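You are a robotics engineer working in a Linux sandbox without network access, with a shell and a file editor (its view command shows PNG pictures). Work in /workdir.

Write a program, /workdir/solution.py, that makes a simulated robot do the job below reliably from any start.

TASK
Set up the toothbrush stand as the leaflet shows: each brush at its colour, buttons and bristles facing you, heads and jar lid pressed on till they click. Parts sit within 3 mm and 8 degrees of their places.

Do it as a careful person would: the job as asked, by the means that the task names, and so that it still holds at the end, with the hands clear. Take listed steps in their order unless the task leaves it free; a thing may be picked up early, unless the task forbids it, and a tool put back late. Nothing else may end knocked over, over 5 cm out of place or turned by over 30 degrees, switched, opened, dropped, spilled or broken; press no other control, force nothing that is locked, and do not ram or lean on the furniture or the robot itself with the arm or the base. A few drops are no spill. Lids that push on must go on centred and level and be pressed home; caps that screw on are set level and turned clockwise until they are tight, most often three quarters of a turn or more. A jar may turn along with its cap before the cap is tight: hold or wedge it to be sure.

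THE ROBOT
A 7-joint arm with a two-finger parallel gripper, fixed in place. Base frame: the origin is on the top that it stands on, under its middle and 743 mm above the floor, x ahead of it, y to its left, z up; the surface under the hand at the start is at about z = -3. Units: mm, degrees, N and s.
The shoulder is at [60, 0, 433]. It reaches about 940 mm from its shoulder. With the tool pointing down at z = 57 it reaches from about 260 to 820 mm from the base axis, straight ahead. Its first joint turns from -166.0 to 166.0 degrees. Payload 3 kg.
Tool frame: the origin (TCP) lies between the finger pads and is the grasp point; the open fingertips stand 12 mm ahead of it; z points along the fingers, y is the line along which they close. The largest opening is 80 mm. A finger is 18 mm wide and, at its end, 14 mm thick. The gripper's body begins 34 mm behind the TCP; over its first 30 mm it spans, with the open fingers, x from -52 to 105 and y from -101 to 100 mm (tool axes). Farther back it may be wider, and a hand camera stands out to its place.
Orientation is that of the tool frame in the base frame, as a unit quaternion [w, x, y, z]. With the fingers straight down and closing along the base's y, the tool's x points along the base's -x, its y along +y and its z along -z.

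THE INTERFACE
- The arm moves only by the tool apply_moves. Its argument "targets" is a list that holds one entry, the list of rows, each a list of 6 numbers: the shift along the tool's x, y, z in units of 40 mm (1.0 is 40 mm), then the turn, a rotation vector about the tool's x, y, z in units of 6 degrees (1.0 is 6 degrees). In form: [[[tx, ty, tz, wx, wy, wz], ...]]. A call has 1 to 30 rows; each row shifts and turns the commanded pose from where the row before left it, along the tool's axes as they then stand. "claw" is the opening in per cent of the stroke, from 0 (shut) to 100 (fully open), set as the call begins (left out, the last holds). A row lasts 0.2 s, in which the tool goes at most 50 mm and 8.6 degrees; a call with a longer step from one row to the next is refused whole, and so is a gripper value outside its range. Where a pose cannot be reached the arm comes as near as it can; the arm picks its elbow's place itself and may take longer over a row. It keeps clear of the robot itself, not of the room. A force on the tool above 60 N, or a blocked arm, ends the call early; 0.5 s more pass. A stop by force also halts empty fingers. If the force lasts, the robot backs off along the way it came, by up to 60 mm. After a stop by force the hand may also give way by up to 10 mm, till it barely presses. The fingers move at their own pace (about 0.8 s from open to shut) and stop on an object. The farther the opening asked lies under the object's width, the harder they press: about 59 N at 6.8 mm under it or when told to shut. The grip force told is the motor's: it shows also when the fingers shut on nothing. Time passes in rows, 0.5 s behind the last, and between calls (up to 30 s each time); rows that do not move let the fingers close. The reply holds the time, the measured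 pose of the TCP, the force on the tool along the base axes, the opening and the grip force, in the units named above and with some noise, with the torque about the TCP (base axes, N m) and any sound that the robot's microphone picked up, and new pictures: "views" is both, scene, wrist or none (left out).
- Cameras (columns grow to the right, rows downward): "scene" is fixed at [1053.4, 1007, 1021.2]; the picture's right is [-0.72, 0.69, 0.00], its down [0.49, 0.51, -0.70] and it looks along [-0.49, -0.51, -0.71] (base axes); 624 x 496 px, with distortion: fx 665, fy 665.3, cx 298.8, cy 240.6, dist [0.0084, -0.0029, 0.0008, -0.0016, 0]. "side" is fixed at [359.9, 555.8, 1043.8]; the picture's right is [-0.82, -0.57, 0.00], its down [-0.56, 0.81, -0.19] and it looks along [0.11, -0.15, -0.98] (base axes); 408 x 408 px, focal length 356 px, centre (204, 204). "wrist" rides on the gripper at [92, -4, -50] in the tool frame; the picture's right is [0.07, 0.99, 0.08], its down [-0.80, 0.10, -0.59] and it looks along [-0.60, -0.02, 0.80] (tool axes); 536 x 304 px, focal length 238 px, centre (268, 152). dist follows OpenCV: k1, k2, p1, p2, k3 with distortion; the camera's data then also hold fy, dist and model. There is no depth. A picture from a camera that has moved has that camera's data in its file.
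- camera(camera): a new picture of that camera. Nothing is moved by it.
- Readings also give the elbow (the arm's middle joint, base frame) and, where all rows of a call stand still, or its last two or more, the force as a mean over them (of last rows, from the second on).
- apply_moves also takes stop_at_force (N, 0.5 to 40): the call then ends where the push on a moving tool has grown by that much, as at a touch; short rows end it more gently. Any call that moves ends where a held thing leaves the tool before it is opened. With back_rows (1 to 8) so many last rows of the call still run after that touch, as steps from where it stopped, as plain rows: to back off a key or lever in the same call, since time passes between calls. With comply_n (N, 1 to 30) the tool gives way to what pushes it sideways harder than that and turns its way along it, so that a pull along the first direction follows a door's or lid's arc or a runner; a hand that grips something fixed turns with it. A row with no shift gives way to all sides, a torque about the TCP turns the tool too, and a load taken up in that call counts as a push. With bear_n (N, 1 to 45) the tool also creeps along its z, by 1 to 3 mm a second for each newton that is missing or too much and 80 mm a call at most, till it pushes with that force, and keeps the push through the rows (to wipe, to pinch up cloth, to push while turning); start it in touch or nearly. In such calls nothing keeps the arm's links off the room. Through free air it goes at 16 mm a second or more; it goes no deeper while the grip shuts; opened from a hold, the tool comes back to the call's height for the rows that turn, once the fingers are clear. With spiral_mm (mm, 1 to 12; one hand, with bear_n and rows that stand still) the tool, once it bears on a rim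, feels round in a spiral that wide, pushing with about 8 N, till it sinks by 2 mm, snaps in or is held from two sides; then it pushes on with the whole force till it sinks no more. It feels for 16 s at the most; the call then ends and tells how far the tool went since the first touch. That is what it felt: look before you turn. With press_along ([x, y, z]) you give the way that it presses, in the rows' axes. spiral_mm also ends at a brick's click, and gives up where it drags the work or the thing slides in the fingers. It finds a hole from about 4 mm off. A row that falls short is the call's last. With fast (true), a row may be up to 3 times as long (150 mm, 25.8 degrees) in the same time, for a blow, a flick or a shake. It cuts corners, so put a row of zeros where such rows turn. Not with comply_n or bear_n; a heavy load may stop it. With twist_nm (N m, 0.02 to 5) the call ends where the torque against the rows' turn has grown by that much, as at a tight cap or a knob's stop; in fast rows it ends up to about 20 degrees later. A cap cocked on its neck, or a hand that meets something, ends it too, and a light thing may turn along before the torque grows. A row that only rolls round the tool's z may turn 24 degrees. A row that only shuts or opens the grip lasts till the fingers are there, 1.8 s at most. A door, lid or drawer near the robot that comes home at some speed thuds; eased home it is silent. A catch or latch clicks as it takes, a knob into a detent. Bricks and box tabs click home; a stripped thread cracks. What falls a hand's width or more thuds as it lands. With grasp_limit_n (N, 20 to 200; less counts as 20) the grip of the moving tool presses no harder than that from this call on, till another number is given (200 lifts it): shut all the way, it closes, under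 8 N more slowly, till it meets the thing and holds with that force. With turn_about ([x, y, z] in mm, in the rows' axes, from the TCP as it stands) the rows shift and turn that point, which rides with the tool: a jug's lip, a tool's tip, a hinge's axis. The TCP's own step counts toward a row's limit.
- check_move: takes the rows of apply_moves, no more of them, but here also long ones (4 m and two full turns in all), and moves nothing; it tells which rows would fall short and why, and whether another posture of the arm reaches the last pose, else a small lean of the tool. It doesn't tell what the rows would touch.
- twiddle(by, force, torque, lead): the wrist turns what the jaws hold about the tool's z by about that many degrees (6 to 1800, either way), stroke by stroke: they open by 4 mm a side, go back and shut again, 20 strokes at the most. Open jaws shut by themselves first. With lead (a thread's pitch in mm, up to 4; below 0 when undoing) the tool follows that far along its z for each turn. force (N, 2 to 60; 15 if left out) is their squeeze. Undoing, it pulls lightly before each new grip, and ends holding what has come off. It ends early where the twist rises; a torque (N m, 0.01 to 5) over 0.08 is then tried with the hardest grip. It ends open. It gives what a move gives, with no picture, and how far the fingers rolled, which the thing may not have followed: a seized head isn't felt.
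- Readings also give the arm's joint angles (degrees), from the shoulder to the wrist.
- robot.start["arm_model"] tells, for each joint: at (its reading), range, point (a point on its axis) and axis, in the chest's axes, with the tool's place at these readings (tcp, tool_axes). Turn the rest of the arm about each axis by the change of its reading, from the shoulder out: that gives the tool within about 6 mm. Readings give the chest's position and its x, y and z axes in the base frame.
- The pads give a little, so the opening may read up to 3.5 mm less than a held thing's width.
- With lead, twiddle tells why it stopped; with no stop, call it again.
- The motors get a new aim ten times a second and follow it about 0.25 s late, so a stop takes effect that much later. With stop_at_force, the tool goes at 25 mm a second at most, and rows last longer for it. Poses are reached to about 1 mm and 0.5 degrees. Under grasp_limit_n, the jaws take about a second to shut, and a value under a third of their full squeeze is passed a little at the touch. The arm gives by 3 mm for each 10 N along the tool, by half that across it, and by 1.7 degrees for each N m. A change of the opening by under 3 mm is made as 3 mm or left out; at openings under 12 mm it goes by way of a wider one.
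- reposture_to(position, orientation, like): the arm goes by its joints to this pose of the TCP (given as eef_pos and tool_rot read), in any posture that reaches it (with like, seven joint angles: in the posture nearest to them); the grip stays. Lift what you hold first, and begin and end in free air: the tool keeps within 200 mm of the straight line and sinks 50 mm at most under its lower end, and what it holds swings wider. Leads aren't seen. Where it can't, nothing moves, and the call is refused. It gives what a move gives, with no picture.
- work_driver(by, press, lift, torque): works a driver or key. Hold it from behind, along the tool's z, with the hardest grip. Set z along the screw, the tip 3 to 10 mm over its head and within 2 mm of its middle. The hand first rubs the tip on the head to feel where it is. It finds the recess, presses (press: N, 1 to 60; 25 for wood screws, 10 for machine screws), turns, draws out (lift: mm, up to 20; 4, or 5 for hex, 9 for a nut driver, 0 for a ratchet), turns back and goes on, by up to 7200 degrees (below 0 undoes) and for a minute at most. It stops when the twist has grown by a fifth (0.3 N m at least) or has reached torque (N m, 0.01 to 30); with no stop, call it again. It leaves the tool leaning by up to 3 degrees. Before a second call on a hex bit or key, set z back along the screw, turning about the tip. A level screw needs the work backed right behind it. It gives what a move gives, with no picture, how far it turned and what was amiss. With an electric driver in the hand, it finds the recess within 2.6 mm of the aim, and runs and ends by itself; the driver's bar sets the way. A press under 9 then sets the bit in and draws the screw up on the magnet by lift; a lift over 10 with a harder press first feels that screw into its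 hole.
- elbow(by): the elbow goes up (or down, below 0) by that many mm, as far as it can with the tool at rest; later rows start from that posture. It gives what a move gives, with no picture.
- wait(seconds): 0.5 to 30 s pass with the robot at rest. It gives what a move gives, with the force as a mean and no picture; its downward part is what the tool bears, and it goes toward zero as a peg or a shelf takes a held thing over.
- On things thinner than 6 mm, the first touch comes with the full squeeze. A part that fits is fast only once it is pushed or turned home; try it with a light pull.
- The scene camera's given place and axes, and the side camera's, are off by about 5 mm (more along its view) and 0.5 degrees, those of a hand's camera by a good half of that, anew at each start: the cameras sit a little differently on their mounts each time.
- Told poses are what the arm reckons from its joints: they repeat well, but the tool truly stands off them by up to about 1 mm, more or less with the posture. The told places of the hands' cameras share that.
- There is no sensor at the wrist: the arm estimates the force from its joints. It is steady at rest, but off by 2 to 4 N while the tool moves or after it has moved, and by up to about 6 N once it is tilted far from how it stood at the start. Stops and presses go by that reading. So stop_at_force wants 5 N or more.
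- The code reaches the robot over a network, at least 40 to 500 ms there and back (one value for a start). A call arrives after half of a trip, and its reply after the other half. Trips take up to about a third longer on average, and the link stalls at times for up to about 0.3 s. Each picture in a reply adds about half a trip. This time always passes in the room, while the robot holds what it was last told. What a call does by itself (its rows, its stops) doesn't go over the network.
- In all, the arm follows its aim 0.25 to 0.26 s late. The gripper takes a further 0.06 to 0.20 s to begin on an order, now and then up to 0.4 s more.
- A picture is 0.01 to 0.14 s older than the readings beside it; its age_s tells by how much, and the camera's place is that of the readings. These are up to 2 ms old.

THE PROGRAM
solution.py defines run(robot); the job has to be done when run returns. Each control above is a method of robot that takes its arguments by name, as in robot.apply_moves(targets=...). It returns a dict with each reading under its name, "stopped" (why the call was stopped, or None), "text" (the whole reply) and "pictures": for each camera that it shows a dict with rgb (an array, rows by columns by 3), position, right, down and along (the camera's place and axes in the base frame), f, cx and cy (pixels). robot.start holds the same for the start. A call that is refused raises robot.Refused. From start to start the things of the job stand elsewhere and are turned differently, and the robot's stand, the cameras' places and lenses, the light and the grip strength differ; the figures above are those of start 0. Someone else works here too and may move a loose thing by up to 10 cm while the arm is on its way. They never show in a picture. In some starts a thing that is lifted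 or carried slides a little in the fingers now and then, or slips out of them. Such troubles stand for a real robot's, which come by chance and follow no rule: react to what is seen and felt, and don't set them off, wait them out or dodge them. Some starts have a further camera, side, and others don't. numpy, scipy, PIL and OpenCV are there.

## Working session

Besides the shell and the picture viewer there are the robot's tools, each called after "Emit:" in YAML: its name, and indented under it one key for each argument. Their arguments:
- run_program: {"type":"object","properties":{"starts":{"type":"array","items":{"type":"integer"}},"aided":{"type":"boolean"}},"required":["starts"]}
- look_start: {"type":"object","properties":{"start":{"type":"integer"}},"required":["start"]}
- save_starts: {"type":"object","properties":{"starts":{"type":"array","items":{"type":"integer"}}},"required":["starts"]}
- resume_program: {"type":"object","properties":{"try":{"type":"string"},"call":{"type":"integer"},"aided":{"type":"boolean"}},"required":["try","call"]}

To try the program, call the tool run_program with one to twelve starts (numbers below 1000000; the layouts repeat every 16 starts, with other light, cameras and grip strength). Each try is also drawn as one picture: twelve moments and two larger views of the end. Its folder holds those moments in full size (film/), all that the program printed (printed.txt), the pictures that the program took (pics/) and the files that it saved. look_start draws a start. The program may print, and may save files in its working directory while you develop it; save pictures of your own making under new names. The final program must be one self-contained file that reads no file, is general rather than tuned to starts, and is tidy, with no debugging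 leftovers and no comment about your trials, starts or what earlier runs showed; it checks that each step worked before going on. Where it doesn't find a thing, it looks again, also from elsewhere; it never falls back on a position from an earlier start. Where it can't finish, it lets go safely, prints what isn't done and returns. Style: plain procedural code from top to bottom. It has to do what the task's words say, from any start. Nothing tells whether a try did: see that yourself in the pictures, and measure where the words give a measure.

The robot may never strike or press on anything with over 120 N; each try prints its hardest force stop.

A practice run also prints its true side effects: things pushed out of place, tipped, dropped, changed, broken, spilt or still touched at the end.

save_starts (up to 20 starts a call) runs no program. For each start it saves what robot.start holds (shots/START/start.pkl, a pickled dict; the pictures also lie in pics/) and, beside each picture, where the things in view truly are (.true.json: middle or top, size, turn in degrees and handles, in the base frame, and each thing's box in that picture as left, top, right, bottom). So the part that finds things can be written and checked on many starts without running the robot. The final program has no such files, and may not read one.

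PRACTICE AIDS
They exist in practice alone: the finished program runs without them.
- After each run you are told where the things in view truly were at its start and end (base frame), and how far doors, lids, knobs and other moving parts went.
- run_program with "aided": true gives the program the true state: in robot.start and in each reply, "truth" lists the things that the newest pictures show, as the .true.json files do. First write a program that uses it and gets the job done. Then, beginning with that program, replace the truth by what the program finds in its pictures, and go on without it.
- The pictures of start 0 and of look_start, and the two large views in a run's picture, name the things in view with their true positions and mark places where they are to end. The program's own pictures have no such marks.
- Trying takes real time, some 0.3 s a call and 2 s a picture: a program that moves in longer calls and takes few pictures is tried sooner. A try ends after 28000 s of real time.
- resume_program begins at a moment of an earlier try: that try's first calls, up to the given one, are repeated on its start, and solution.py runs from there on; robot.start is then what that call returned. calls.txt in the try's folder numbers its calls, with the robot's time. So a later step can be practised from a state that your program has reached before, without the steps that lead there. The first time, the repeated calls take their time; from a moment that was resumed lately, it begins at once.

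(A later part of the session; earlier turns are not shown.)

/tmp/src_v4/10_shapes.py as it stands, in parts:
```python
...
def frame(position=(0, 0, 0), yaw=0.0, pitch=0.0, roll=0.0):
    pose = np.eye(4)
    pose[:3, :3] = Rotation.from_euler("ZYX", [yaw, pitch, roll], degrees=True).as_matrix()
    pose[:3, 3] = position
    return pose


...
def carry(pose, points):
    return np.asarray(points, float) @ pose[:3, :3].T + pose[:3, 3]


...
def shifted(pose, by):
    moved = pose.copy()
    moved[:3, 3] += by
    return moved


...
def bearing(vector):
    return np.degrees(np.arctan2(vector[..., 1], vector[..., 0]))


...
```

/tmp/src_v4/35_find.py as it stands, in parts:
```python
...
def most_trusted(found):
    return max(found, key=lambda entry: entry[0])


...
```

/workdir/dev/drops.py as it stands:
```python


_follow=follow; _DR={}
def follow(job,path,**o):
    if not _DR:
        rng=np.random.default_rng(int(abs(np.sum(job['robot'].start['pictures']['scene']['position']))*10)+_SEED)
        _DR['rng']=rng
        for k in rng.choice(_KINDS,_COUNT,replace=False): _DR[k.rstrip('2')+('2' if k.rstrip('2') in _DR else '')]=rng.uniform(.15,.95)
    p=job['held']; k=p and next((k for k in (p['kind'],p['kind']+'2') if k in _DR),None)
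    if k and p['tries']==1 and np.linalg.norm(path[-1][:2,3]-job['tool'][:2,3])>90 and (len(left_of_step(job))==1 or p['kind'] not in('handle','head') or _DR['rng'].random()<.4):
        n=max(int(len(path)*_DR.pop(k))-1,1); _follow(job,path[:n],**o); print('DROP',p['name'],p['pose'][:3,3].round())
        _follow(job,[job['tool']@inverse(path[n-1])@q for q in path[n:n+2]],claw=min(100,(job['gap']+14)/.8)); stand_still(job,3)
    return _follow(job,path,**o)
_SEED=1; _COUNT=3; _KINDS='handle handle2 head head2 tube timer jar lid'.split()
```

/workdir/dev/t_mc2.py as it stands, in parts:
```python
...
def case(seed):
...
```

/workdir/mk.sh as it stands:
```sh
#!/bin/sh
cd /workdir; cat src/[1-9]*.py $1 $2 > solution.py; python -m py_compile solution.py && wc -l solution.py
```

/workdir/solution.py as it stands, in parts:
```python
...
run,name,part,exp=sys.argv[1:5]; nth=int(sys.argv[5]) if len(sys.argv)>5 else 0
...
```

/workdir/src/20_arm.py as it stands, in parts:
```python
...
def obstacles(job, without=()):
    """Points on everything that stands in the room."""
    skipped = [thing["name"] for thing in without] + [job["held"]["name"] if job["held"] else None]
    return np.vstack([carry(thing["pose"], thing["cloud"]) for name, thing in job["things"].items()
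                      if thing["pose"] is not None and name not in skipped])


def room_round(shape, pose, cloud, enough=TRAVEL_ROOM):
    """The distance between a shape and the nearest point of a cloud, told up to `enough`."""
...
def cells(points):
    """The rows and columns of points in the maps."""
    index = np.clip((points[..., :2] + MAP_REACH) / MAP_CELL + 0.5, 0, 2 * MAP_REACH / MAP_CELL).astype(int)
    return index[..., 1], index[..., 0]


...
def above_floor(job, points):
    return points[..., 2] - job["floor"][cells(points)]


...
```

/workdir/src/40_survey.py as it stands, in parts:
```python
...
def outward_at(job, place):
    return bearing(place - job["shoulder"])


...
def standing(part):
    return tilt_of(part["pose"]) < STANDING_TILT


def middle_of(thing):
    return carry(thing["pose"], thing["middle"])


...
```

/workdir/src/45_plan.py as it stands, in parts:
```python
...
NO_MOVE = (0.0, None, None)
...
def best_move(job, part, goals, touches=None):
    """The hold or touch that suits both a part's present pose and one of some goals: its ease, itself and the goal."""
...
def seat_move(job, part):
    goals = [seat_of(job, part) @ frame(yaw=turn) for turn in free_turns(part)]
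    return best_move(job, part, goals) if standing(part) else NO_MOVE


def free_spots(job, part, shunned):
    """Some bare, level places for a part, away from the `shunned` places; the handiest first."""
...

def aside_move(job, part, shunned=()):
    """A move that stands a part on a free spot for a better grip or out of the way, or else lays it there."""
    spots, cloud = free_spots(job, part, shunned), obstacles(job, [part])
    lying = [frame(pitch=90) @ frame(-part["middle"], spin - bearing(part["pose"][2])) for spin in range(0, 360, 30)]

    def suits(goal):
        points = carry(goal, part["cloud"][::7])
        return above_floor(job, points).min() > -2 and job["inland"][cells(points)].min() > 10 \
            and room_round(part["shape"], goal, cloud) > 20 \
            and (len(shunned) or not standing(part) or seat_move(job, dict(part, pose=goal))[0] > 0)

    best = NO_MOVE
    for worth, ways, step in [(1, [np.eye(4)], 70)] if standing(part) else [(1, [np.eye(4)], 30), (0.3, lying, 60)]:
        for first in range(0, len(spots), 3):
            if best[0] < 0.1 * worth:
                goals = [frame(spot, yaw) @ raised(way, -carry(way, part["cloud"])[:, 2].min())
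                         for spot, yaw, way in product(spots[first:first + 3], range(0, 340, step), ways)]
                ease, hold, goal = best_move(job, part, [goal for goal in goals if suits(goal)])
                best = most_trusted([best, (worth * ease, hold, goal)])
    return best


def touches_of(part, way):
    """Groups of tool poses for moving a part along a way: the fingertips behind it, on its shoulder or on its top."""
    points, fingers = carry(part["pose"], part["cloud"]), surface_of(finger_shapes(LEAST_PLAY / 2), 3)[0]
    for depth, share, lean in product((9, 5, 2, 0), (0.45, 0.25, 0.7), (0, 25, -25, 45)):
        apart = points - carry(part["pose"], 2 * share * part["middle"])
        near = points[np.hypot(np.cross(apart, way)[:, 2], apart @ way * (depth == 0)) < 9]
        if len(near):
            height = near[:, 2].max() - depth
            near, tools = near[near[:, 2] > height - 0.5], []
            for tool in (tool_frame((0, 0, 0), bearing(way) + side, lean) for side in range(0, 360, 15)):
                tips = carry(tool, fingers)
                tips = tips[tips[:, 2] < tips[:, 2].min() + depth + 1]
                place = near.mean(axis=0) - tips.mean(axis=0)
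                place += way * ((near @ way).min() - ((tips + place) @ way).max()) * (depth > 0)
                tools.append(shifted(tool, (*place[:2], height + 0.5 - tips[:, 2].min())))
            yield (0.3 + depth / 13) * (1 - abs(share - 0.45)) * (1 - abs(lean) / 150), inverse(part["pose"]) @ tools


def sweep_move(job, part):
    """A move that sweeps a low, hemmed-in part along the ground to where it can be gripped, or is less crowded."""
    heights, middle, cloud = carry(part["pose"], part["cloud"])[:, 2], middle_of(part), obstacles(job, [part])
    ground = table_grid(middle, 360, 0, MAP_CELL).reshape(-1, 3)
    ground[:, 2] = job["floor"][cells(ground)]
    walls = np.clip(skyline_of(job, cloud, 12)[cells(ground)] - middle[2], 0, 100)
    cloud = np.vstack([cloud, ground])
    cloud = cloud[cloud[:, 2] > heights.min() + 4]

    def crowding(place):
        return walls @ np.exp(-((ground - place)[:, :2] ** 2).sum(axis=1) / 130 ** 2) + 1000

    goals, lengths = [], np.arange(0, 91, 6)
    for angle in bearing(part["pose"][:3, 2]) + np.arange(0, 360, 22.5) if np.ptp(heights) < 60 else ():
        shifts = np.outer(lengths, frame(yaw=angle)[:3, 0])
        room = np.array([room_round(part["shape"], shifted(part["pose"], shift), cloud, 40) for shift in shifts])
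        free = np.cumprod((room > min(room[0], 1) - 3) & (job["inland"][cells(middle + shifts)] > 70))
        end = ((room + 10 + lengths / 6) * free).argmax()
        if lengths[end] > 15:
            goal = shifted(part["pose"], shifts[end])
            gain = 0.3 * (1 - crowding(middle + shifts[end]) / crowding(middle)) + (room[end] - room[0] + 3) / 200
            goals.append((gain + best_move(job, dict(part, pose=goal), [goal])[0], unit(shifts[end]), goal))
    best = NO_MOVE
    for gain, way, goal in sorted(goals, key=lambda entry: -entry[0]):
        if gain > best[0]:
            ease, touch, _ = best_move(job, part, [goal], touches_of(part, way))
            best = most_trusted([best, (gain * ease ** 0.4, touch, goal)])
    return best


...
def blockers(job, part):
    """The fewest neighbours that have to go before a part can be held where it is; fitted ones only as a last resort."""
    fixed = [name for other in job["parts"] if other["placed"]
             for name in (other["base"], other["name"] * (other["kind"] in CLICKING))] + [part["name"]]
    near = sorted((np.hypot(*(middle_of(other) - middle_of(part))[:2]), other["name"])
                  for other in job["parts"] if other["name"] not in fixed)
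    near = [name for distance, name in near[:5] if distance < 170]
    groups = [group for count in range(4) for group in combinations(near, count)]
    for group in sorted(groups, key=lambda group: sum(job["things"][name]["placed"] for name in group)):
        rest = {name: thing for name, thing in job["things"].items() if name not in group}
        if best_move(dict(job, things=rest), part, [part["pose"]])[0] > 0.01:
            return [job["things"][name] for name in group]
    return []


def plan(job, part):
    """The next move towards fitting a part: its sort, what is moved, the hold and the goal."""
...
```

```bash
cd /workdir && sleep 60; cat /tmp/m0 /tmp/m1 | awk '{print $2,$4}' | sort | uniq -c | tr '\n' ';'; echo; cat /tmp/m0 /tmp/m1 | grep ' ok ' | sed 's/.*dir[-0-9]* //; s/ [0-9]*s$//' | sort | uniq -c | sort -rn | tr -s ' ' | tr '\n' ';'; cat > /tmp/f.py <<'E'
__name__='x'; exec(open('/workdir/dev/t_mc2.py').read())
for seed in map(int,sys.argv[1:]):
    job,p,run=case(seed); print(seed,p['name'],len(job['spots']))
    for i in range(4):
        s,mv,h,g=plan(job,p); mv['pose']=g
        print('  ',s,mv['name'],middle_of(mv).round(),'top->%.0f out %.0f'%(bearing(g[:3,2]),outward_at(job,g[:3,3])),'spots',len(free_spots(job,p,())),'up here %.3f'%best_move(job,p,[frame((*middle_of(p)[:2],job['floor'][cells(middle_of(p))]),y) for y in range(0,360,30)])[0])
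E
python /tmp/f.py 14 44 > /tmp/o0 & python /tmp/f.py 108 81; wait; cat /tmp/o0
```

```text
      1 FAIL handle;      4 FAIL head;      1 FAIL jar;      1 FAIL timer;      7 ok cup;     29 ok handle;     27 ok head;     10 ok jar;     14 ok lid;      6 ok rail;      6 ok timer;     14 ok tube;
 56 a f; 35 f; 10 a_ a f; 5 s a f; 2 s a_ a f; 1 s s a f; 1 a_ a_ a f; 1 a:head a f; 1 a:handle! a_ a f; 1 a:cup a f;108 timer 401
   aside timer [ 48. 312.  20.] top->-60 out 95 spots 12 up here 0.000
   aside timer [ 48. 312.  20.] top->-60 out 95 spots 12 up here 0.000
   aside timer [ 48. 312.  20.] top->-60 out 95 spots 12 up here 0.000
   aside timer [ 48. 312.  20.] top->-60 out 95 spots 12 up here 0.000
81 blue head 401
   aside red head [768. 216.  34.] top->0 out 17 spots 12 up here 0.000
   sweep blue head [782. 349.  31.] top->-32 out 28 spots 12 up here 0.000
   aside blue head [792.  96.   8.] top->-60 out 10 spots 12 up here 0.000
   aside blue head [792.  96.   8.] top->-60 out 10 spots 12 up here 0.000
14 jar 350
   aside jar [480. 360.  13.] top->180 out 39 spots 12 up here 0.000
   aside jar [480. 360.  13.] top->180 out 39 spots 12 up here 0.000
   aside jar [480. 360.  13.] top->180 out 39 spots 12 up here 0.000
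   aside jar [480. 360.  13.] top->180 out 39 spots 12 up here 0.000
44 red handle 420
   sweep red handle [412. 216.  16.] top->146 out 24 spots 12 up here 0.106
   aside red handle [432.  72.  60.] top->0 out 11 spots 12 up here 0.940
   fit red handle [438. 290.  77.] top->0 out 37 spots 12 up here 1.000
   fit red handle [438. 290.  77.] top->0 out 37 spots 12 up here 1.000
```

```bash
cd /workdir && cat > /tmp/e.py <<'E'
s=open('/workdir/src/45_plan.py').read()
s=s[:s.index('def aside_move(')]+'''def ease_in_place(job, part, pose):
    """How well a part could be gripped in a pose."""
    return best_move(job, dict(part, pose=pose), [pose])[0]


def aside_move(job, part, shunned=()):
    """A move that stands a part on a free spot, for a better grip or out of the way, or lays it ready to be stood up."""
    enough, cloud = 0.15 * ease_in_place(job, part, part["pose"]) ** 0.5, obstacles(job, [part])
    spots = free_spots(job, part, shunned)
    upright = [frame(yaw=yaw) for yaw in range(0, 340, 70 if standing(part) else 30)]
    lying = [frame(pitch=90) @ frame(-part["middle"], spin - bearing(part["pose"][2])) for spin in range(0, 360, 30)]

    def suits(goal):
        points = carry(goal, part["cloud"][::7])
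        return above_floor(job, points).min() > -2 and job["inland"][cells(points)].min() > 10 \\
            and room_round(part["shape"], goal, cloud) > 20 \\
            and (len(shunned) or not standing(part) or seat_move(job, dict(part, pose=goal))[0] > 0)

    def goals_at(places, ways):
        goals = [shifted(way, place - (0, 0, carry(way, part["cloud"])[:, 2].min())) for place, way in product(places, ways)]
        return [goal for goal in goals if suits(goal)]

    best = NO_MOVE
    for first in range(0, len(spots), 3):
        if best[0] < enough:
            best = most_trusted([best, best_move(job, part, goals_at(spots[first:first + 3], upright))])
    for spot, turn in () if standing(part) else product(spots[:8], (180, 120, -120, 60, -60, 0)):
        if best[0] < 0.3 * enough:
            ease, hold, goal = best_move(job, part, goals_at([spot], frame(yaw=outward_at(job, spot) + turn) @ lying))
            if 0.3 * ease > best[0]:
                after = best_move(job, dict(part, pose=goal, tried=[]), goals_at([spot], upright))[0]
                best = most_trusted([best, (ease * min(0.01 + 2 * after, 0.3), hold, goal)])
    return best


'''+s[s.index('def touches_of('):]
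s=s.replace('best_move(job, dict(part, pose=goal), [goal])[0], unit','ease_in_place(job, part, goal), unit').replace('best_move(dict(job, things=rest), part, [part["pose"]])[0] > 0.01','ease_in_place(dict(job, things=rest), part, part["pose"]) > 0.01')
open('/workdir/src/45_plan.py','w').write(s)
E
python /tmp/e.py; cat /tmp/m0 /tmp/m1 | grep FAIL | tail -1; python dev/t_mc2.py l 14 44 > /tmp/o0 & python dev/t_mc2.py l 108 81; wait; cat /tmp/o0
```

```text
109 FAIL 55 head [-89.  78.  17.] dir153  56s
108 ok 48 timer [ 355. -198.   21.] dir21 a_ a f 18s
81 ok 48 head [-367.    7.   34.] dir122 a:head s s a f 195s
14 ok 51 jar [159. -66.  21.] dir116 a_ a f 26s
44 ok 56 handle [-23.  81.  24.] dir1 s a_ a f 38s
```

```bash
cd /workdir && sed -i "s/_SEED=1; _COUNT=3; _KINDS='[^']*'/_SEED=2; _COUNT=2; _KINDS='handle handle2 head head2 tube timer jar lid cup rail'/" dev/drops.py && ./mk.sh dev/hook.py dev/drops.py && rm -rf /tmp/src_v5 && cp -r src /tmp/src_v5
```

```text
2084 solution.py
```

Emit:
run_program:
  starts: [61,63,64,65,66,69,71,74]
  aided: true

```text
start 61: the program ran to its end; ended at 1940 s after 794 calls; force stops 0; side effects: none; picture: runs/021_start61/film.png
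truly, at the start (base frame, mm): toothbrush stand middle [491.0, 290.0, 13.0], turned 103.0 degrees; white brush rail middle [302.0, 506.0, 10.0], turned -83.0 degrees; red toothbrush handle middle [837.0, 132.0, 72.0], turned -98.0 degrees; red toothbrush head middle [724.0, 274.0, 40.0], turned 174.0 degrees; yellow toothbrush handle middle [744.0, 193.0, 72.0], turned 35.0 degrees; yellow toothbrush head middle [766.0, 235.0, 40.0], turned 140.0 degrees; green toothbrush handle middle [790.0, 163.0, 72.0], turned -20.0 degrees; green toothbrush head middle [810.0, 222.0, 40.0], turned 159.0 degrees; blue toothbrush handle middle [697.0, 224.0, 72.0], turned -22.0 degrees; blue toothbrush head middle [882.0, 204.0, 40.0], turned 168.0 degrees; teal rinsing cup middle [182.0, 446.0, 39.0], turned -125.0 degrees; pink toothpaste tube middle [250.0, 457.0, 57.0], turned -12.0 degrees; orange sand timer middle [144.0, 485.0, 37.0], turned -50.0 degrees; white floss pick jar middle [209.0, 524.0, 23.0], turned -65.0 degrees; bamboo jar lid middle [166.0, 590.0, 10.0], turned -169.0 degrees; rinsing things board middle [232.0, 491.0, -2.0], turned -168.0 degrees
truly, at the end (base frame, mm): toothbrush stand middle [510.0, 302.0, 13.0], turned 115.0 degrees; white brush rail middle [479.0, 286.0, 18.0], turned 115.0 degrees; red toothbrush handle middle [513.0, 206.0, 79.0], turned 117.0 degrees; red toothbrush head middle [515.0, 207.0, 168.0], turned 117.0 degrees; yellow toothbrush handle middle [489.0, 260.0, 79.0], turned 114.0 degrees; yellow toothbrush head middle [491.0, 261.0, 168.0], turned 115.0 degrees; green toothbrush handle middle [464.0, 312.0, 79.0], turned 111.0 degrees; green toothbrush head middle [466.0, 313.0, 168.0], turned 116.0 degrees; blue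 toothbrush handle middle [440.0, 363.0, 79.0], turned 136.0 degrees; blue toothbrush head middle [442.0, 364.0, 168.0], turned 117.0 degrees; teal rinsing cup middle [578.0, 232.0, 47.0], turned 150.0 degrees; pink toothpaste tube middle [644.0, 429.0, 3.0], turned -117.0 degrees; orange sand timer middle [144.0, 485.0, 37.0], turned -50.0 degrees; white floss pick jar middle [209.0, 524.0, 23.0], turned -65.0 degrees; bamboo jar lid middle [166.0, 590.0, 10.0], turned -169.0 degrees; toothbrush board middle [785.0, 200.0, 4.0], turned 146.0 degrees
Setback: the rail is not where it was
Setback: the stand is not where it was
Setback: the rail slipped out of the fingers
DROP yellow head [615. 239.  96.]
Setback: the yellow head slipped out of the fingers
Setback: the arm fell short of its goal
Setback: the arm fell short of its goal
Setback: the arm fell short of its goal
Setback: the tube is not where it was
Setback: the tube slipped out of the fingers
Not fitted: tube, timer, jar, lid
WORST xy,z,yaw,tilt [407.2  34.6  52.  100. ] rail [1.6 1.7 0.  0. ] blue handle [ 0.6  0.  21.   0. ] cup [0.6 1.7 0.  0. ] tube [165.5  30.3  52.  100. ] timer [407.2   6.3   0.    0. ] jar [316.9   6.3   0.    0. ] lid [78.8 34.6  0.   0. ]
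calls 794 pics 178 cpu 412

start 63: the program ran to its end; ended at 1033 s after 421 calls; force stops 0; side effects: none; picture: runs/021_start63/film.png
truly, at the start (base frame, mm): toothbrush stand middle [458.0, 236.0, 15.0], turned -180.0 degrees; white brush rail middle [225.0, 338.0, 12.0], turned 108.0 degrees; red toothbrush handle middle [734.0, 238.0, 76.0], turned 35.0 degrees; red toothbrush head middle [843.0, 272.0, 43.0], turned 123.0 degrees; yellow toothbrush handle middle [681.0, 262.0, 76.0], turned 128.0 degrees; yellow toothbrush head middle [777.0, 298.0, 43.0], turned 157.0 degrees; green toothbrush handle middle [787.0, 214.0, 76.0], turned 48.0 degrees; green toothbrush head middle [876.0, 248.0, 43.0], turned 169.0 degrees; blue toothbrush handle middle [839.0, 191.0, 76.0], turned -42.0 degrees; blue toothbrush head middle [701.0, 333.0, 43.0], turned 161.0 degrees; teal rinsing cup middle [102.0, 294.0, 42.0], turned 20.0 degrees; pink toothpaste tube middle [171.0, 273.0, 60.0], turned 15.0 degrees; orange sand timer middle [79.0, 345.0, 40.0], turned -140.0 degrees; white floss pick jar middle [154.0, 355.0, 25.0], turned -8.0 degrees; bamboo jar lid middle [131.0, 427.0, 12.0], turned 119.0 degrees; rinsing things board middle [167.0, 336.0, 0.0], turned -174.0 degrees
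truly, at the end (base frame, mm): toothbrush stand middle [457.0, 236.0, 15.0], turned -180.0 degrees; white brush rail middle [458.0, 199.0, 21.0], turned -180.0 degrees; red toothbrush handle middle [547.0, 197.0, 84.0], turned 179.0 degrees; red toothbrush head middle [547.0, 199.0, 175.0], turned -179.0 degrees; yellow toothbrush handle middle [488.0, 196.0, 84.0], turned -179.0 degrees; yellow toothbrush head middle [488.0, 198.0, 175.0], turned -179.0 degrees; green toothbrush handle middle [429.0, 196.0, 84.0], turned 180.0 degrees; green toothbrush head middle [428.0, 198.0, 175.0], turned -179.0 degrees; blue toothbrush handle middle [367.0, 196.0, 84.0], turned 180.0 degrees; blue toothbrush head middle [367.0, 198.0, 175.0], turned 179.0 degrees; teal rinsing cup middle [551.0, 270.0, 50.0], turned 99.0 degrees; pink toothpaste tube middle [482.0, 269.0, 69.0], turned 0.0 degrees; orange sand timer middle [425.0, 269.0, 49.0], turned 145.0 degrees; white floss pick jar middle [362.0, 268.0, 34.0], turned -46.0 degrees; bamboo jar lid middle [362.0, 268.0, 57.0], turned 9.0 degrees; rinsing things board middle [167.0, 336.0, 0.0], turned -174.0 degrees
DROP cup [491. 326.  49.]
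Setback: the cup slipped out of the fingers
Setback: the cup slipped out of the fingers
DROP jar [261. 307.  54.]
Setback: the jar slipped out of the fingers
The stand is set up.
WORST xy,z,yaw,tilt [1.5 1.2 1.  0. ]
calls 421 pics 94 cpu 112

start 64: the program ran to its end; ended at 1091 s after 437 calls; force stops 0; side effects: none; picture: runs/021_start64/film.png
truly, at the start (base frame, mm): toothbrush stand middle [432.0, 279.0, 16.0], turned -154.0 degrees; white brush rail middle [206.0, 361.0, 15.0], turned 107.0 degrees; red toothbrush handle middle [677.0, 336.0, 77.0], turned -39.0 degrees; red toothbrush head middle [741.0, 437.0, 44.0], turned -176.0 degrees; yellow toothbrush handle middle [733.0, 349.0, 77.0], turned -162.0 degrees; yellow toothbrush head middle [629.0, 398.0, 44.0], turned -159.0 degrees; green toothbrush handle middle [621.0, 323.0, 77.0], turned -167.0 degrees; green toothbrush head middle [664.0, 391.0, 44.0], turned 170.0 degrees; blue toothbrush handle middle [789.0, 362.0, 77.0], turned 23.0 degrees; blue toothbrush head middle [721.0, 412.0, 44.0], turned -150.0 degrees; teal rinsing cup middle [62.0, 278.0, 44.0], turned -170.0 degrees; pink toothpaste tube middle [156.0, 282.0, 62.0], turned 40.0 degrees; orange sand timer middle [24.0, 339.0, 42.0], turned -50.0 degrees; white floss pick jar middle [97.0, 353.0, 27.0], turned 113.0 degrees; bamboo jar lid middle [54.0, 435.0, 15.0], turned 66.0 degrees; rinsing things board middle [122.0, 332.0, 2.0], turned -164.0 degrees
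truly, at the end (base frame, mm): toothbrush stand middle [432.0, 278.0, 16.0], turned -153.0 degrees; white brush rail middle [448.0, 245.0, 22.0], turned -153.0 degrees; red toothbrush handle middle [530.0, 283.0, 85.0], turned -152.0 degrees; red toothbrush head middle [529.0, 285.0, 176.0], turned -153.0 degrees; yellow toothbrush handle middle [476.0, 256.0, 85.0], turned -153.0 degrees; yellow toothbrush head middle [475.0, 258.0, 176.0], turned -153.0 degrees; green toothbrush handle middle [423.0, 230.0, 85.0], turned -154.0 degrees; green toothbrush head middle [422.0, 232.0, 176.0], turned -154.0 degrees; blue toothbrush handle middle [370.0, 202.0, 85.0], turned -152.0 degrees; blue toothbrush head middle [369.0, 204.0, 176.0], turned -153.0 degrees; teal rinsing cup middle [502.0, 350.0, 52.0], turned -153.0 degrees; pink toothpaste tube middle [440.0, 319.0, 70.0], turned -154.0 degrees; orange sand timer middle [388.0, 294.0, 50.0], turned 98.0 degrees; white floss pick jar middle [334.0, 265.0, 35.0], turned 115.0 degrees; bamboo jar lid middle [334.0, 265.0, 58.0], turned 80.0 degrees; brush stand leaflet middle [382.0, 46.0, 129.0], turned -171.0 degrees
DROP rail [397. 363.  50.]
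Setback: the rail slipped out of the fingers
DROP jar [238. 292.  47.]
Setback: the jar slipped out of the fingers
Setback: the jar slipped out of the fingers
The stand is set up.
WORST xy,z,yaw,tilt [1.8 0.5 1.  0. ]
calls 437 pics 92 cpu 110

start 65: the program ran to its end; ended at 1390 s after 485 calls; force stops 0; side effects: none; picture: runs/021_start65/film.png
truly, at the start (base frame, mm): toothbrush stand middle [398.0, 458.0, 11.0], turned -163.0 degrees; white brush rail middle [134.0, 428.0, 10.0], turned 83.0 degrees; red toothbrush handle middle [771.0, 418.0, 70.0], turned 87.0 degrees; red toothbrush head middle [649.0, 449.0, 38.0], turned -144.0 degrees; yellow toothbrush handle middle [660.0, 403.0, 70.0], turned 45.0 degrees; yellow toothbrush head middle [744.0, 515.0, 38.0], turned -147.0 degrees; green toothbrush handle middle [602.0, 365.0, 70.0], turned 15.0 degrees; green toothbrush head middle [609.0, 450.0, 38.0], turned -125.0 degrees; blue toothbrush handle middle [715.0, 410.0, 70.0], turned 117.0 degrees; blue toothbrush head middle [694.0, 494.0, 38.0], turned -173.0 degrees; teal rinsing cup middle [3.0, 381.0, 38.0], turned 62.0 degrees; pink toothpaste tube middle [66.0, 375.0, 56.0], turned 131.0 degrees; orange sand timer middle [8.0, 469.0, 36.0], turned -81.0 degrees; white floss pick jar middle [71.0, 468.0, 22.0], turned -12.0 degrees; bamboo jar lid middle [33.0, 525.0, 10.0], turned 71.0 degrees; brush stand leaflet middle [473.0, 136.0, 125.0], turned 174.0 degrees
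truly, at the end (base frame, mm): toothbrush stand middle [398.0, 458.0, 11.0], turned -163.0 degrees; white brush rail middle [409.0, 424.0, 17.0], turned -163.0 degrees; red toothbrush handle middle [492.0, 447.0, 78.0], turned -158.0 degrees; red toothbrush head middle [492.0, 449.0, 166.0], turned -157.0 degrees; yellow toothbrush handle middle [437.0, 429.0, 78.0], turned -165.0 degrees; yellow toothbrush head middle [436.0, 431.0, 166.0], turned -161.0 degrees; green toothbrush handle middle [382.0, 413.0, 78.0], turned -163.0 degrees; green toothbrush head middle [382.0, 415.0, 166.0], turned -163.0 degrees; blue toothbrush handle middle [327.0, 397.0, 78.0], turned -163.0 degrees; blue toothbrush head middle [327.0, 399.0, 166.0], turned -162.0 degrees; teal rinsing cup middle [756.0, 1490.0, -722.0], turned 19.0 degrees; pink toothpaste tube middle [411.0, 495.0, 63.0], turned -162.0 degrees; orange sand timer middle [8.0, 469.0, 36.0], turned -81.0 degrees; white floss pick jar middle [71.0, 468.0, 22.0], turned -12.0 degrees; bamboo jar lid middle [33.0, 525.0, 10.0], turned 71.0 degrees; blue whale t-shirt middle [877.0, -3.0, 23.0], its own corners (two of the hem, then the upper outer ends) [[862.0, 27.0, 1.0], [858.0, 1.0, -7.0], [797.0, -70.0, -7.0], [973.0, 33.0, -6.0]], the middle of its top edge [898.0, -45.0, -6.0], 21% lying open
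DROP cup [388. 562. 128.]
Setback: the cup slipped out of the fingers
Setback: the cup was not found
Setback: the cup was not found
Setback: the cup was not found
Setback: the cup was not found
Setback: the cup was not found
Setback: the cup was not found
Not fitted: cup, timer, jar, lid
WORST xy,z,yaw,tilt [1014.6  764.2    6.    88. ] red handle [0.7 0.  5.  0. ] red head [0.7 0.3 6.  0. ] cup [1014.6  764.2    0.    88. ] timer [351.7   6.2   0.    0. ] jar [230.8   6.2   0.    0. ] lid [68.5 34.4  0.   0. ]
calls 485 pics 156 cpu 146

start 66: the program ran to its end; ended at 933 s after 392 calls; force stops 0; side effects: none; picture: runs/021_start66/film.png
truly, at the start (base frame, mm): toothbrush stand middle [462.0, 244.0, 16.0], turned 123.0 degrees; white brush rail middle [323.0, 422.0, 14.0], turned 34.0 degrees; red toothbrush handle middle [573.0, -25.0, 76.0], turned -108.0 degrees; red toothbrush head middle [652.0, -48.0, 43.0], turned 106.0 degrees; yellow toothbrush handle middle [605.0, -72.0, 76.0], turned -41.0 degrees; yellow toothbrush head middle [646.0, 21.0, 43.0], turned 110.0 degrees; green toothbrush handle middle [541.0, 22.0, 76.0], turned 95.0 degrees; green toothbrush head middle [689.0, -103.0, 43.0], turned 142.0 degrees; blue toothbrush handle middle [637.0, -119.0, 76.0], turned -17.0 degrees; blue toothbrush head middle [613.0, 82.0, 43.0], turned 105.0 degrees; teal rinsing cup middle [181.0, 497.0, 43.0], turned -37.0 degrees; pink toothpaste tube middle [226.0, 437.0, 62.0], turned 73.0 degrees; orange sand timer middle [273.0, 558.0, 42.0], turned -83.0 degrees; white floss pick jar middle [315.0, 489.0, 27.0], turned 49.0 degrees; bamboo jar lid middle [328.0, 558.0, 14.0], turned 89.0 degrees; toothbrush board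 middle [614.0, -32.0, 7.0], turned 124.0 degrees
truly, at the end (base frame, mm): toothbrush stand middle [462.0, 244.0, 16.0], turned 123.0 degrees; white brush rail middle [432.0, 224.0, 21.0], turned 123.0 degrees; red toothbrush handle middle [478.0, 147.0, 84.0], turned 125.0 degrees; red toothbrush head middle [480.0, 148.0, 174.0], turned 123.0 degrees; yellow toothbrush handle middle [446.0, 198.0, 84.0], turned 122.0 degrees; yellow toothbrush head middle [448.0, 199.0, 174.0], turned 125.0 degrees; green toothbrush handle middle [413.0, 247.0, 84.0], turned 121.0 degrees; green toothbrush head middle [415.0, 248.0, 174.0], turned 122.0 degrees; blue toothbrush handle middle [382.0, 297.0, 84.0], turned 123.0 degrees; blue toothbrush head middle [384.0, 298.0, 174.0], turned 123.0 degrees; teal rinsing cup middle [540.0, 183.0, 51.0], turned -164.0 degrees; pink toothpaste tube middle [502.0, 240.0, 69.0], turned -57.0 degrees; orange sand timer middle [472.0, 288.0, 49.0], turned -77.0 degrees; white floss pick jar middle [439.0, 339.0, 34.0], turned 112.0 degrees; bamboo jar lid middle [439.0, 339.0, 57.0], turned 154.0 degrees; brush stand leaflet middle [166.0, 183.0, 129.0], turned 116.0 degrees
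DROP cup [210. 502.  55.]
Setback: the cup slipped out of the fingers
DROP lid [423. 462.  53.]
Setback: the lid slipped out of the fingers
The stand is set up.
WORST xy,z,yaw,tilt [1.2 1.4 2.  0. ]
calls 392 pics 92 cpu 173

start 69: the program ran to its end; ended at 951 s after 434 calls; force stops 0; side effects: none; picture: runs/021_start69/film.png
truly, at the start (base frame, mm): toothbrush stand middle [361.0, 321.0, 12.0], turned 152.0 degrees; white brush rail middle [154.0, 547.0, 11.0], turned 26.0 degrees; red toothbrush handle middle [645.0, 93.0, 72.0], turned -78.0 degrees; red toothbrush head middle [667.0, 160.0, 39.0], turned -179.0 degrees; yellow toothbrush handle middle [502.0, 182.0, 72.0], turned 177.0 degrees; yellow toothbrush head middle [618.0, 183.0, 39.0], turned 156.0 degrees; green toothbrush handle middle [597.0, 123.0, 72.0], turned -32.0 degrees; green toothbrush head middle [590.0, 229.0, 39.0], turned 149.0 degrees; blue toothbrush handle middle [550.0, 152.0, 72.0], turned -116.0 degrees; blue toothbrush head middle [529.0, 228.0, 39.0], turned 136.0 degrees; teal rinsing cup middle [60.0, 646.0, 39.0], turned -109.0 degrees; pink toothpaste tube middle [90.0, 579.0, 57.0], turned 154.0 degrees; orange sand timer middle [120.0, 696.0, 38.0], turned -168.0 degrees; white floss pick jar middle [139.0, 617.0, 23.0], turned 111.0 degrees; bamboo jar lid middle [158.0, 735.0, 11.0], turned -165.0 degrees; brush stand leaflet middle [135.0, 226.0, 126.0], turned 134.0 degrees
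truly, at the end (base frame, mm): toothbrush stand middle [363.0, 324.0, 12.0], turned 151.0 degrees; white brush rail middle [345.0, 293.0, 18.0], turned 151.0 degrees; red toothbrush handle middle [420.0, 249.0, 79.0], turned 152.0 degrees; red toothbrush head middle [421.0, 250.0, 168.0], turned 150.0 degrees; yellow toothbrush handle middle [368.0, 276.0, 79.0], turned 152.0 degrees; yellow toothbrush head middle [370.0, 278.0, 168.0], turned 151.0 degrees; green toothbrush handle middle [318.0, 304.0, 79.0], turned 152.0 degrees; green toothbrush head middle [319.0, 306.0, 168.0], turned 151.0 degrees; blue toothbrush handle middle [267.0, 332.0, 79.0], turned 149.0 degrees; blue toothbrush head middle [268.0, 334.0, 168.0], turned 152.0 degrees; teal rinsing cup middle [458.0, 308.0, 47.0], turned 163.0 degrees; pink toothpaste tube middle [400.0, 340.0, 64.0], turned 151.0 degrees; orange sand timer middle [352.0, 367.0, 45.0], turned -8.0 degrees; white floss pick jar middle [297.0, 395.0, 31.0], turned 164.0 degrees; bamboo jar lid middle [297.0, 395.0, 53.0], turned -69.0 degrees; brush stand leaflet middle [135.0, 226.0, 126.0], turned 134.0 degrees
Setback: the green handle is turned by 6 degrees
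Setback: the jar slipped out of the fingers
Setback: the timer slipped out of the fingers
Setback: the jar is not where it was
DROP lid [265. 555.  49.]
Setback: the lid slipped out of the fingers
The stand is set up.
WORST xy,z,yaw,tilt [1.6 0.7 2.  0. ]
calls 434 pics 102 cpu 138

start 71: the program ran to its end; ended at 1818 s after 536 calls; force stops 0; side effects: brushes paste broken; picture: runs/021_start71/film.png
truly, at the start (base frame, mm): toothbrush stand middle [466.0, 294.0, 17.0], turned 121.0 degrees; white brush rail middle [267.0, 476.0, 16.0], turned 35.0 degrees; red toothbrush handle middle [568.0, 117.0, 75.0], turned -47.0 degrees; red toothbrush head middle [648.0, 105.0, 43.0], turned 94.0 degrees; yellow toothbrush handle middle [601.0, 74.0, 75.0], turned -69.0 degrees; yellow toothbrush head middle [734.0, 40.0, 43.0], turned 120.0 degrees; green toothbrush handle middle [668.0, -10.0, 75.0], turned 116.0 degrees; green toothbrush head middle [610.0, 151.0, 43.0], turned 123.0 degrees; blue toothbrush handle middle [635.0, 32.0, 75.0], turned -101.0 degrees; blue toothbrush head middle [689.0, 105.0, 43.0], turned 124.0 degrees; teal rinsing cup middle [167.0, 587.0, 43.0], turned -117.0 degrees; pink toothpaste tube middle [202.0, 525.0, 61.0], turned -113.0 degrees; orange sand timer middle [242.0, 628.0, 42.0], turned -166.0 degrees; white floss pick jar middle [251.0, 560.0, 28.0], turned -74.0 degrees; bamboo jar lid middle [289.0, 653.0, 16.0], turned -175.0 degrees; brush stand leaflet middle [319.0, 66.0, 132.0], turned 127.0 degrees
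truly, at the end (base frame, mm): toothbrush stand middle [466.0, 294.0, 17.0], turned 121.0 degrees; white brush rail middle [437.0, 276.0, 23.0], turned 121.0 degrees; red toothbrush handle middle [477.0, 204.0, 82.0], turned 121.0 degrees; red toothbrush head middle [479.0, 205.0, 167.0], turned 121.0 degrees; yellow toothbrush handle middle [442.0, 247.0, 83.0], turned 119.0 degrees; yellow toothbrush head middle [435.0, 242.0, 167.0], turned 119.0 degrees; green toothbrush handle middle [420.0, 299.0, 82.0], turned 118.0 degrees; green toothbrush head middle [421.0, 300.0, 167.0], turned 121.0 degrees; blue toothbrush handle middle [392.0, 347.0, 82.0], turned 122.0 degrees; blue toothbrush head middle [394.0, 348.0, 167.0], turned 121.0 degrees; teal rinsing cup middle [538.0, 234.0, 50.0], turned -177.0 degrees; pink toothpaste tube middle [479.0, 274.0, 62.0], turned -59.0 degrees; orange sand timer middle [242.0, 628.0, 42.0], turned -166.0 degrees; white floss pick jar middle [251.0, 560.0, 28.0], turned -74.0 degrees; bamboo jar lid middle [289.0, 653.0, 16.0], turned -175.0 degrees; brush stand leaflet middle [319.0, 66.0, 132.0], turned 127.0 degrees
Setback: the yellow handle slipped out of the fingers
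Setback: the fingers met something at the green head
Setback: the fingers met something at the green head
Setback: the green head slipped out of the fingers
Setback: the tube slipped out of the fingers
Setback: there is no room to grip the tube
Setback: there is no room to grip the tube
Setback: there is no room to grip the tube
Setback: there is no room to grip the tube
Setback: there is no room to grip the tube
Setback: there is no room to grip the tube
Setback: there is no room to grip the tube
Setback: there is no room to grip the tube
Setback: there is no room to grip the tube
Setback: there is no room to grip the tube
Setback: there is no room to grip the tube
Not fitted: tube, timer, jar, lid
WORST xy,z,yaw,tilt [375.5  33.3   3.   44. ] yellow handle [7.9 1.  2.  7. ] yellow head [10.8  0.2  2.   7. ] tube [29.6  0.7  0.  44. ] timer [375.5   5.7   0.    0. ] jar [262.4   5.7   0.    0. ] lid [100.5  33.3   0.    0. ]
calls 536 pics 142 cpu 589

start 74: the program ran to its end; ended at 1841 s after 595 calls; force stops 0; side effects: none; picture: runs/021_start74/film.png
truly, at the start (base frame, mm): toothbrush stand middle [622.0, 269.0, 11.0], turned 158.0 degrees; white brush rail middle [397.0, 345.0, 9.0], turned 69.0 degrees; red toothbrush handle middle [875.0, -33.0, 73.0], turned -6.0 degrees; red toothbrush head middle [873.0, 78.0, 39.0], turned 128.0 degrees; yellow toothbrush handle middle [827.0, -1.0, 73.0], turned -121.0 degrees; yellow toothbrush head middle [760.0, 148.0, 39.0], turned -180.0 degrees; green toothbrush handle middle [730.0, 61.0, 73.0], turned -25.0 degrees; green toothbrush head middle [904.0, 43.0, 39.0], turned 165.0 degrees; blue toothbrush handle middle [778.0, 30.0, 73.0], turned 22.0 degrees; blue toothbrush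 head middle [817.0, 72.0, 39.0], turned 146.0 degrees; teal rinsing cup middle [258.0, 357.0, 39.0], turned -35.0 degrees; pink toothpaste tube middle [333.0, 331.0, 57.0], turned 61.0 degrees; orange sand timer middle [283.0, 423.0, 37.0], turned -104.0 degrees; white floss pick jar middle [339.0, 388.0, 22.0], turned -97.0 degrees; bamboo jar lid middle [296.0, 480.0, 9.0], turned 123.0 degrees; brush stand leaflet middle [388.0, -43.0, 124.0], turned 153.0 degrees
truly, at the end (base frame, mm): toothbrush stand middle [623.0, 269.0, 11.0], turned 158.0 degrees; white brush rail middle [609.0, 235.0, 17.0], turned 158.0 degrees; red toothbrush handle middle [691.0, 198.0, 81.0], turned 158.0 degrees; red toothbrush head middle [692.0, 200.0, 172.0], turned 158.0 degrees; yellow toothbrush handle middle [637.0, 221.0, 81.0], turned 157.0 degrees; yellow toothbrush head middle [638.0, 223.0, 172.0], turned 158.0 degrees; green toothbrush handle middle [580.0, 244.0, 81.0], turned 158.0 degrees; green toothbrush head middle [581.0, 246.0, 172.0], turned 159.0 degrees; blue toothbrush handle middle [525.0, 266.0, 81.0], turned 158.0 degrees; blue toothbrush head middle [526.0, 268.0, 172.0], turned 157.0 degrees; teal rinsing cup middle [723.0, 265.0, 47.0], turned 37.0 degrees; pink toothpaste tube middle [643.0, 250.0, 72.0], turned 161.0 degrees; orange sand timer middle [604.0, 312.0, 45.0], turned -24.0 degrees; white floss pick jar middle [548.0, 335.0, 30.0], turned 11.0 degrees; bamboo jar lid middle [548.0, 335.0, 53.0], turned 151.0 degrees; rinsing things board middle [331.0, 370.0, -4.0], turned 159.0 degrees
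Setback: the red handle is turned by 4 degrees
DROP yellow head [768. 139.  59.]
Setback: the yellow head slipped out of the fingers
DROP cup [722. 264. 122.]
Setback: the cup slipped out of the fingers
Setback: the tube slipped out of the fingers
Setback: there is no room to grip the tube
Setback: there is no room to grip the tube
Setback: there is no room to grip the tube
Setback: there is no room to grip the tube
Setback: there is no room to grip the tube
Setback: there is no room to grip the tube
Setback: there is no room to grip the tube
Not fitted: tube
WORST xy,z,yaw,tilt [42.8  5.2  3.  17. ] tube [42.8  5.2  3.  17. ]
calls 595 pics 142 cpu 402
```

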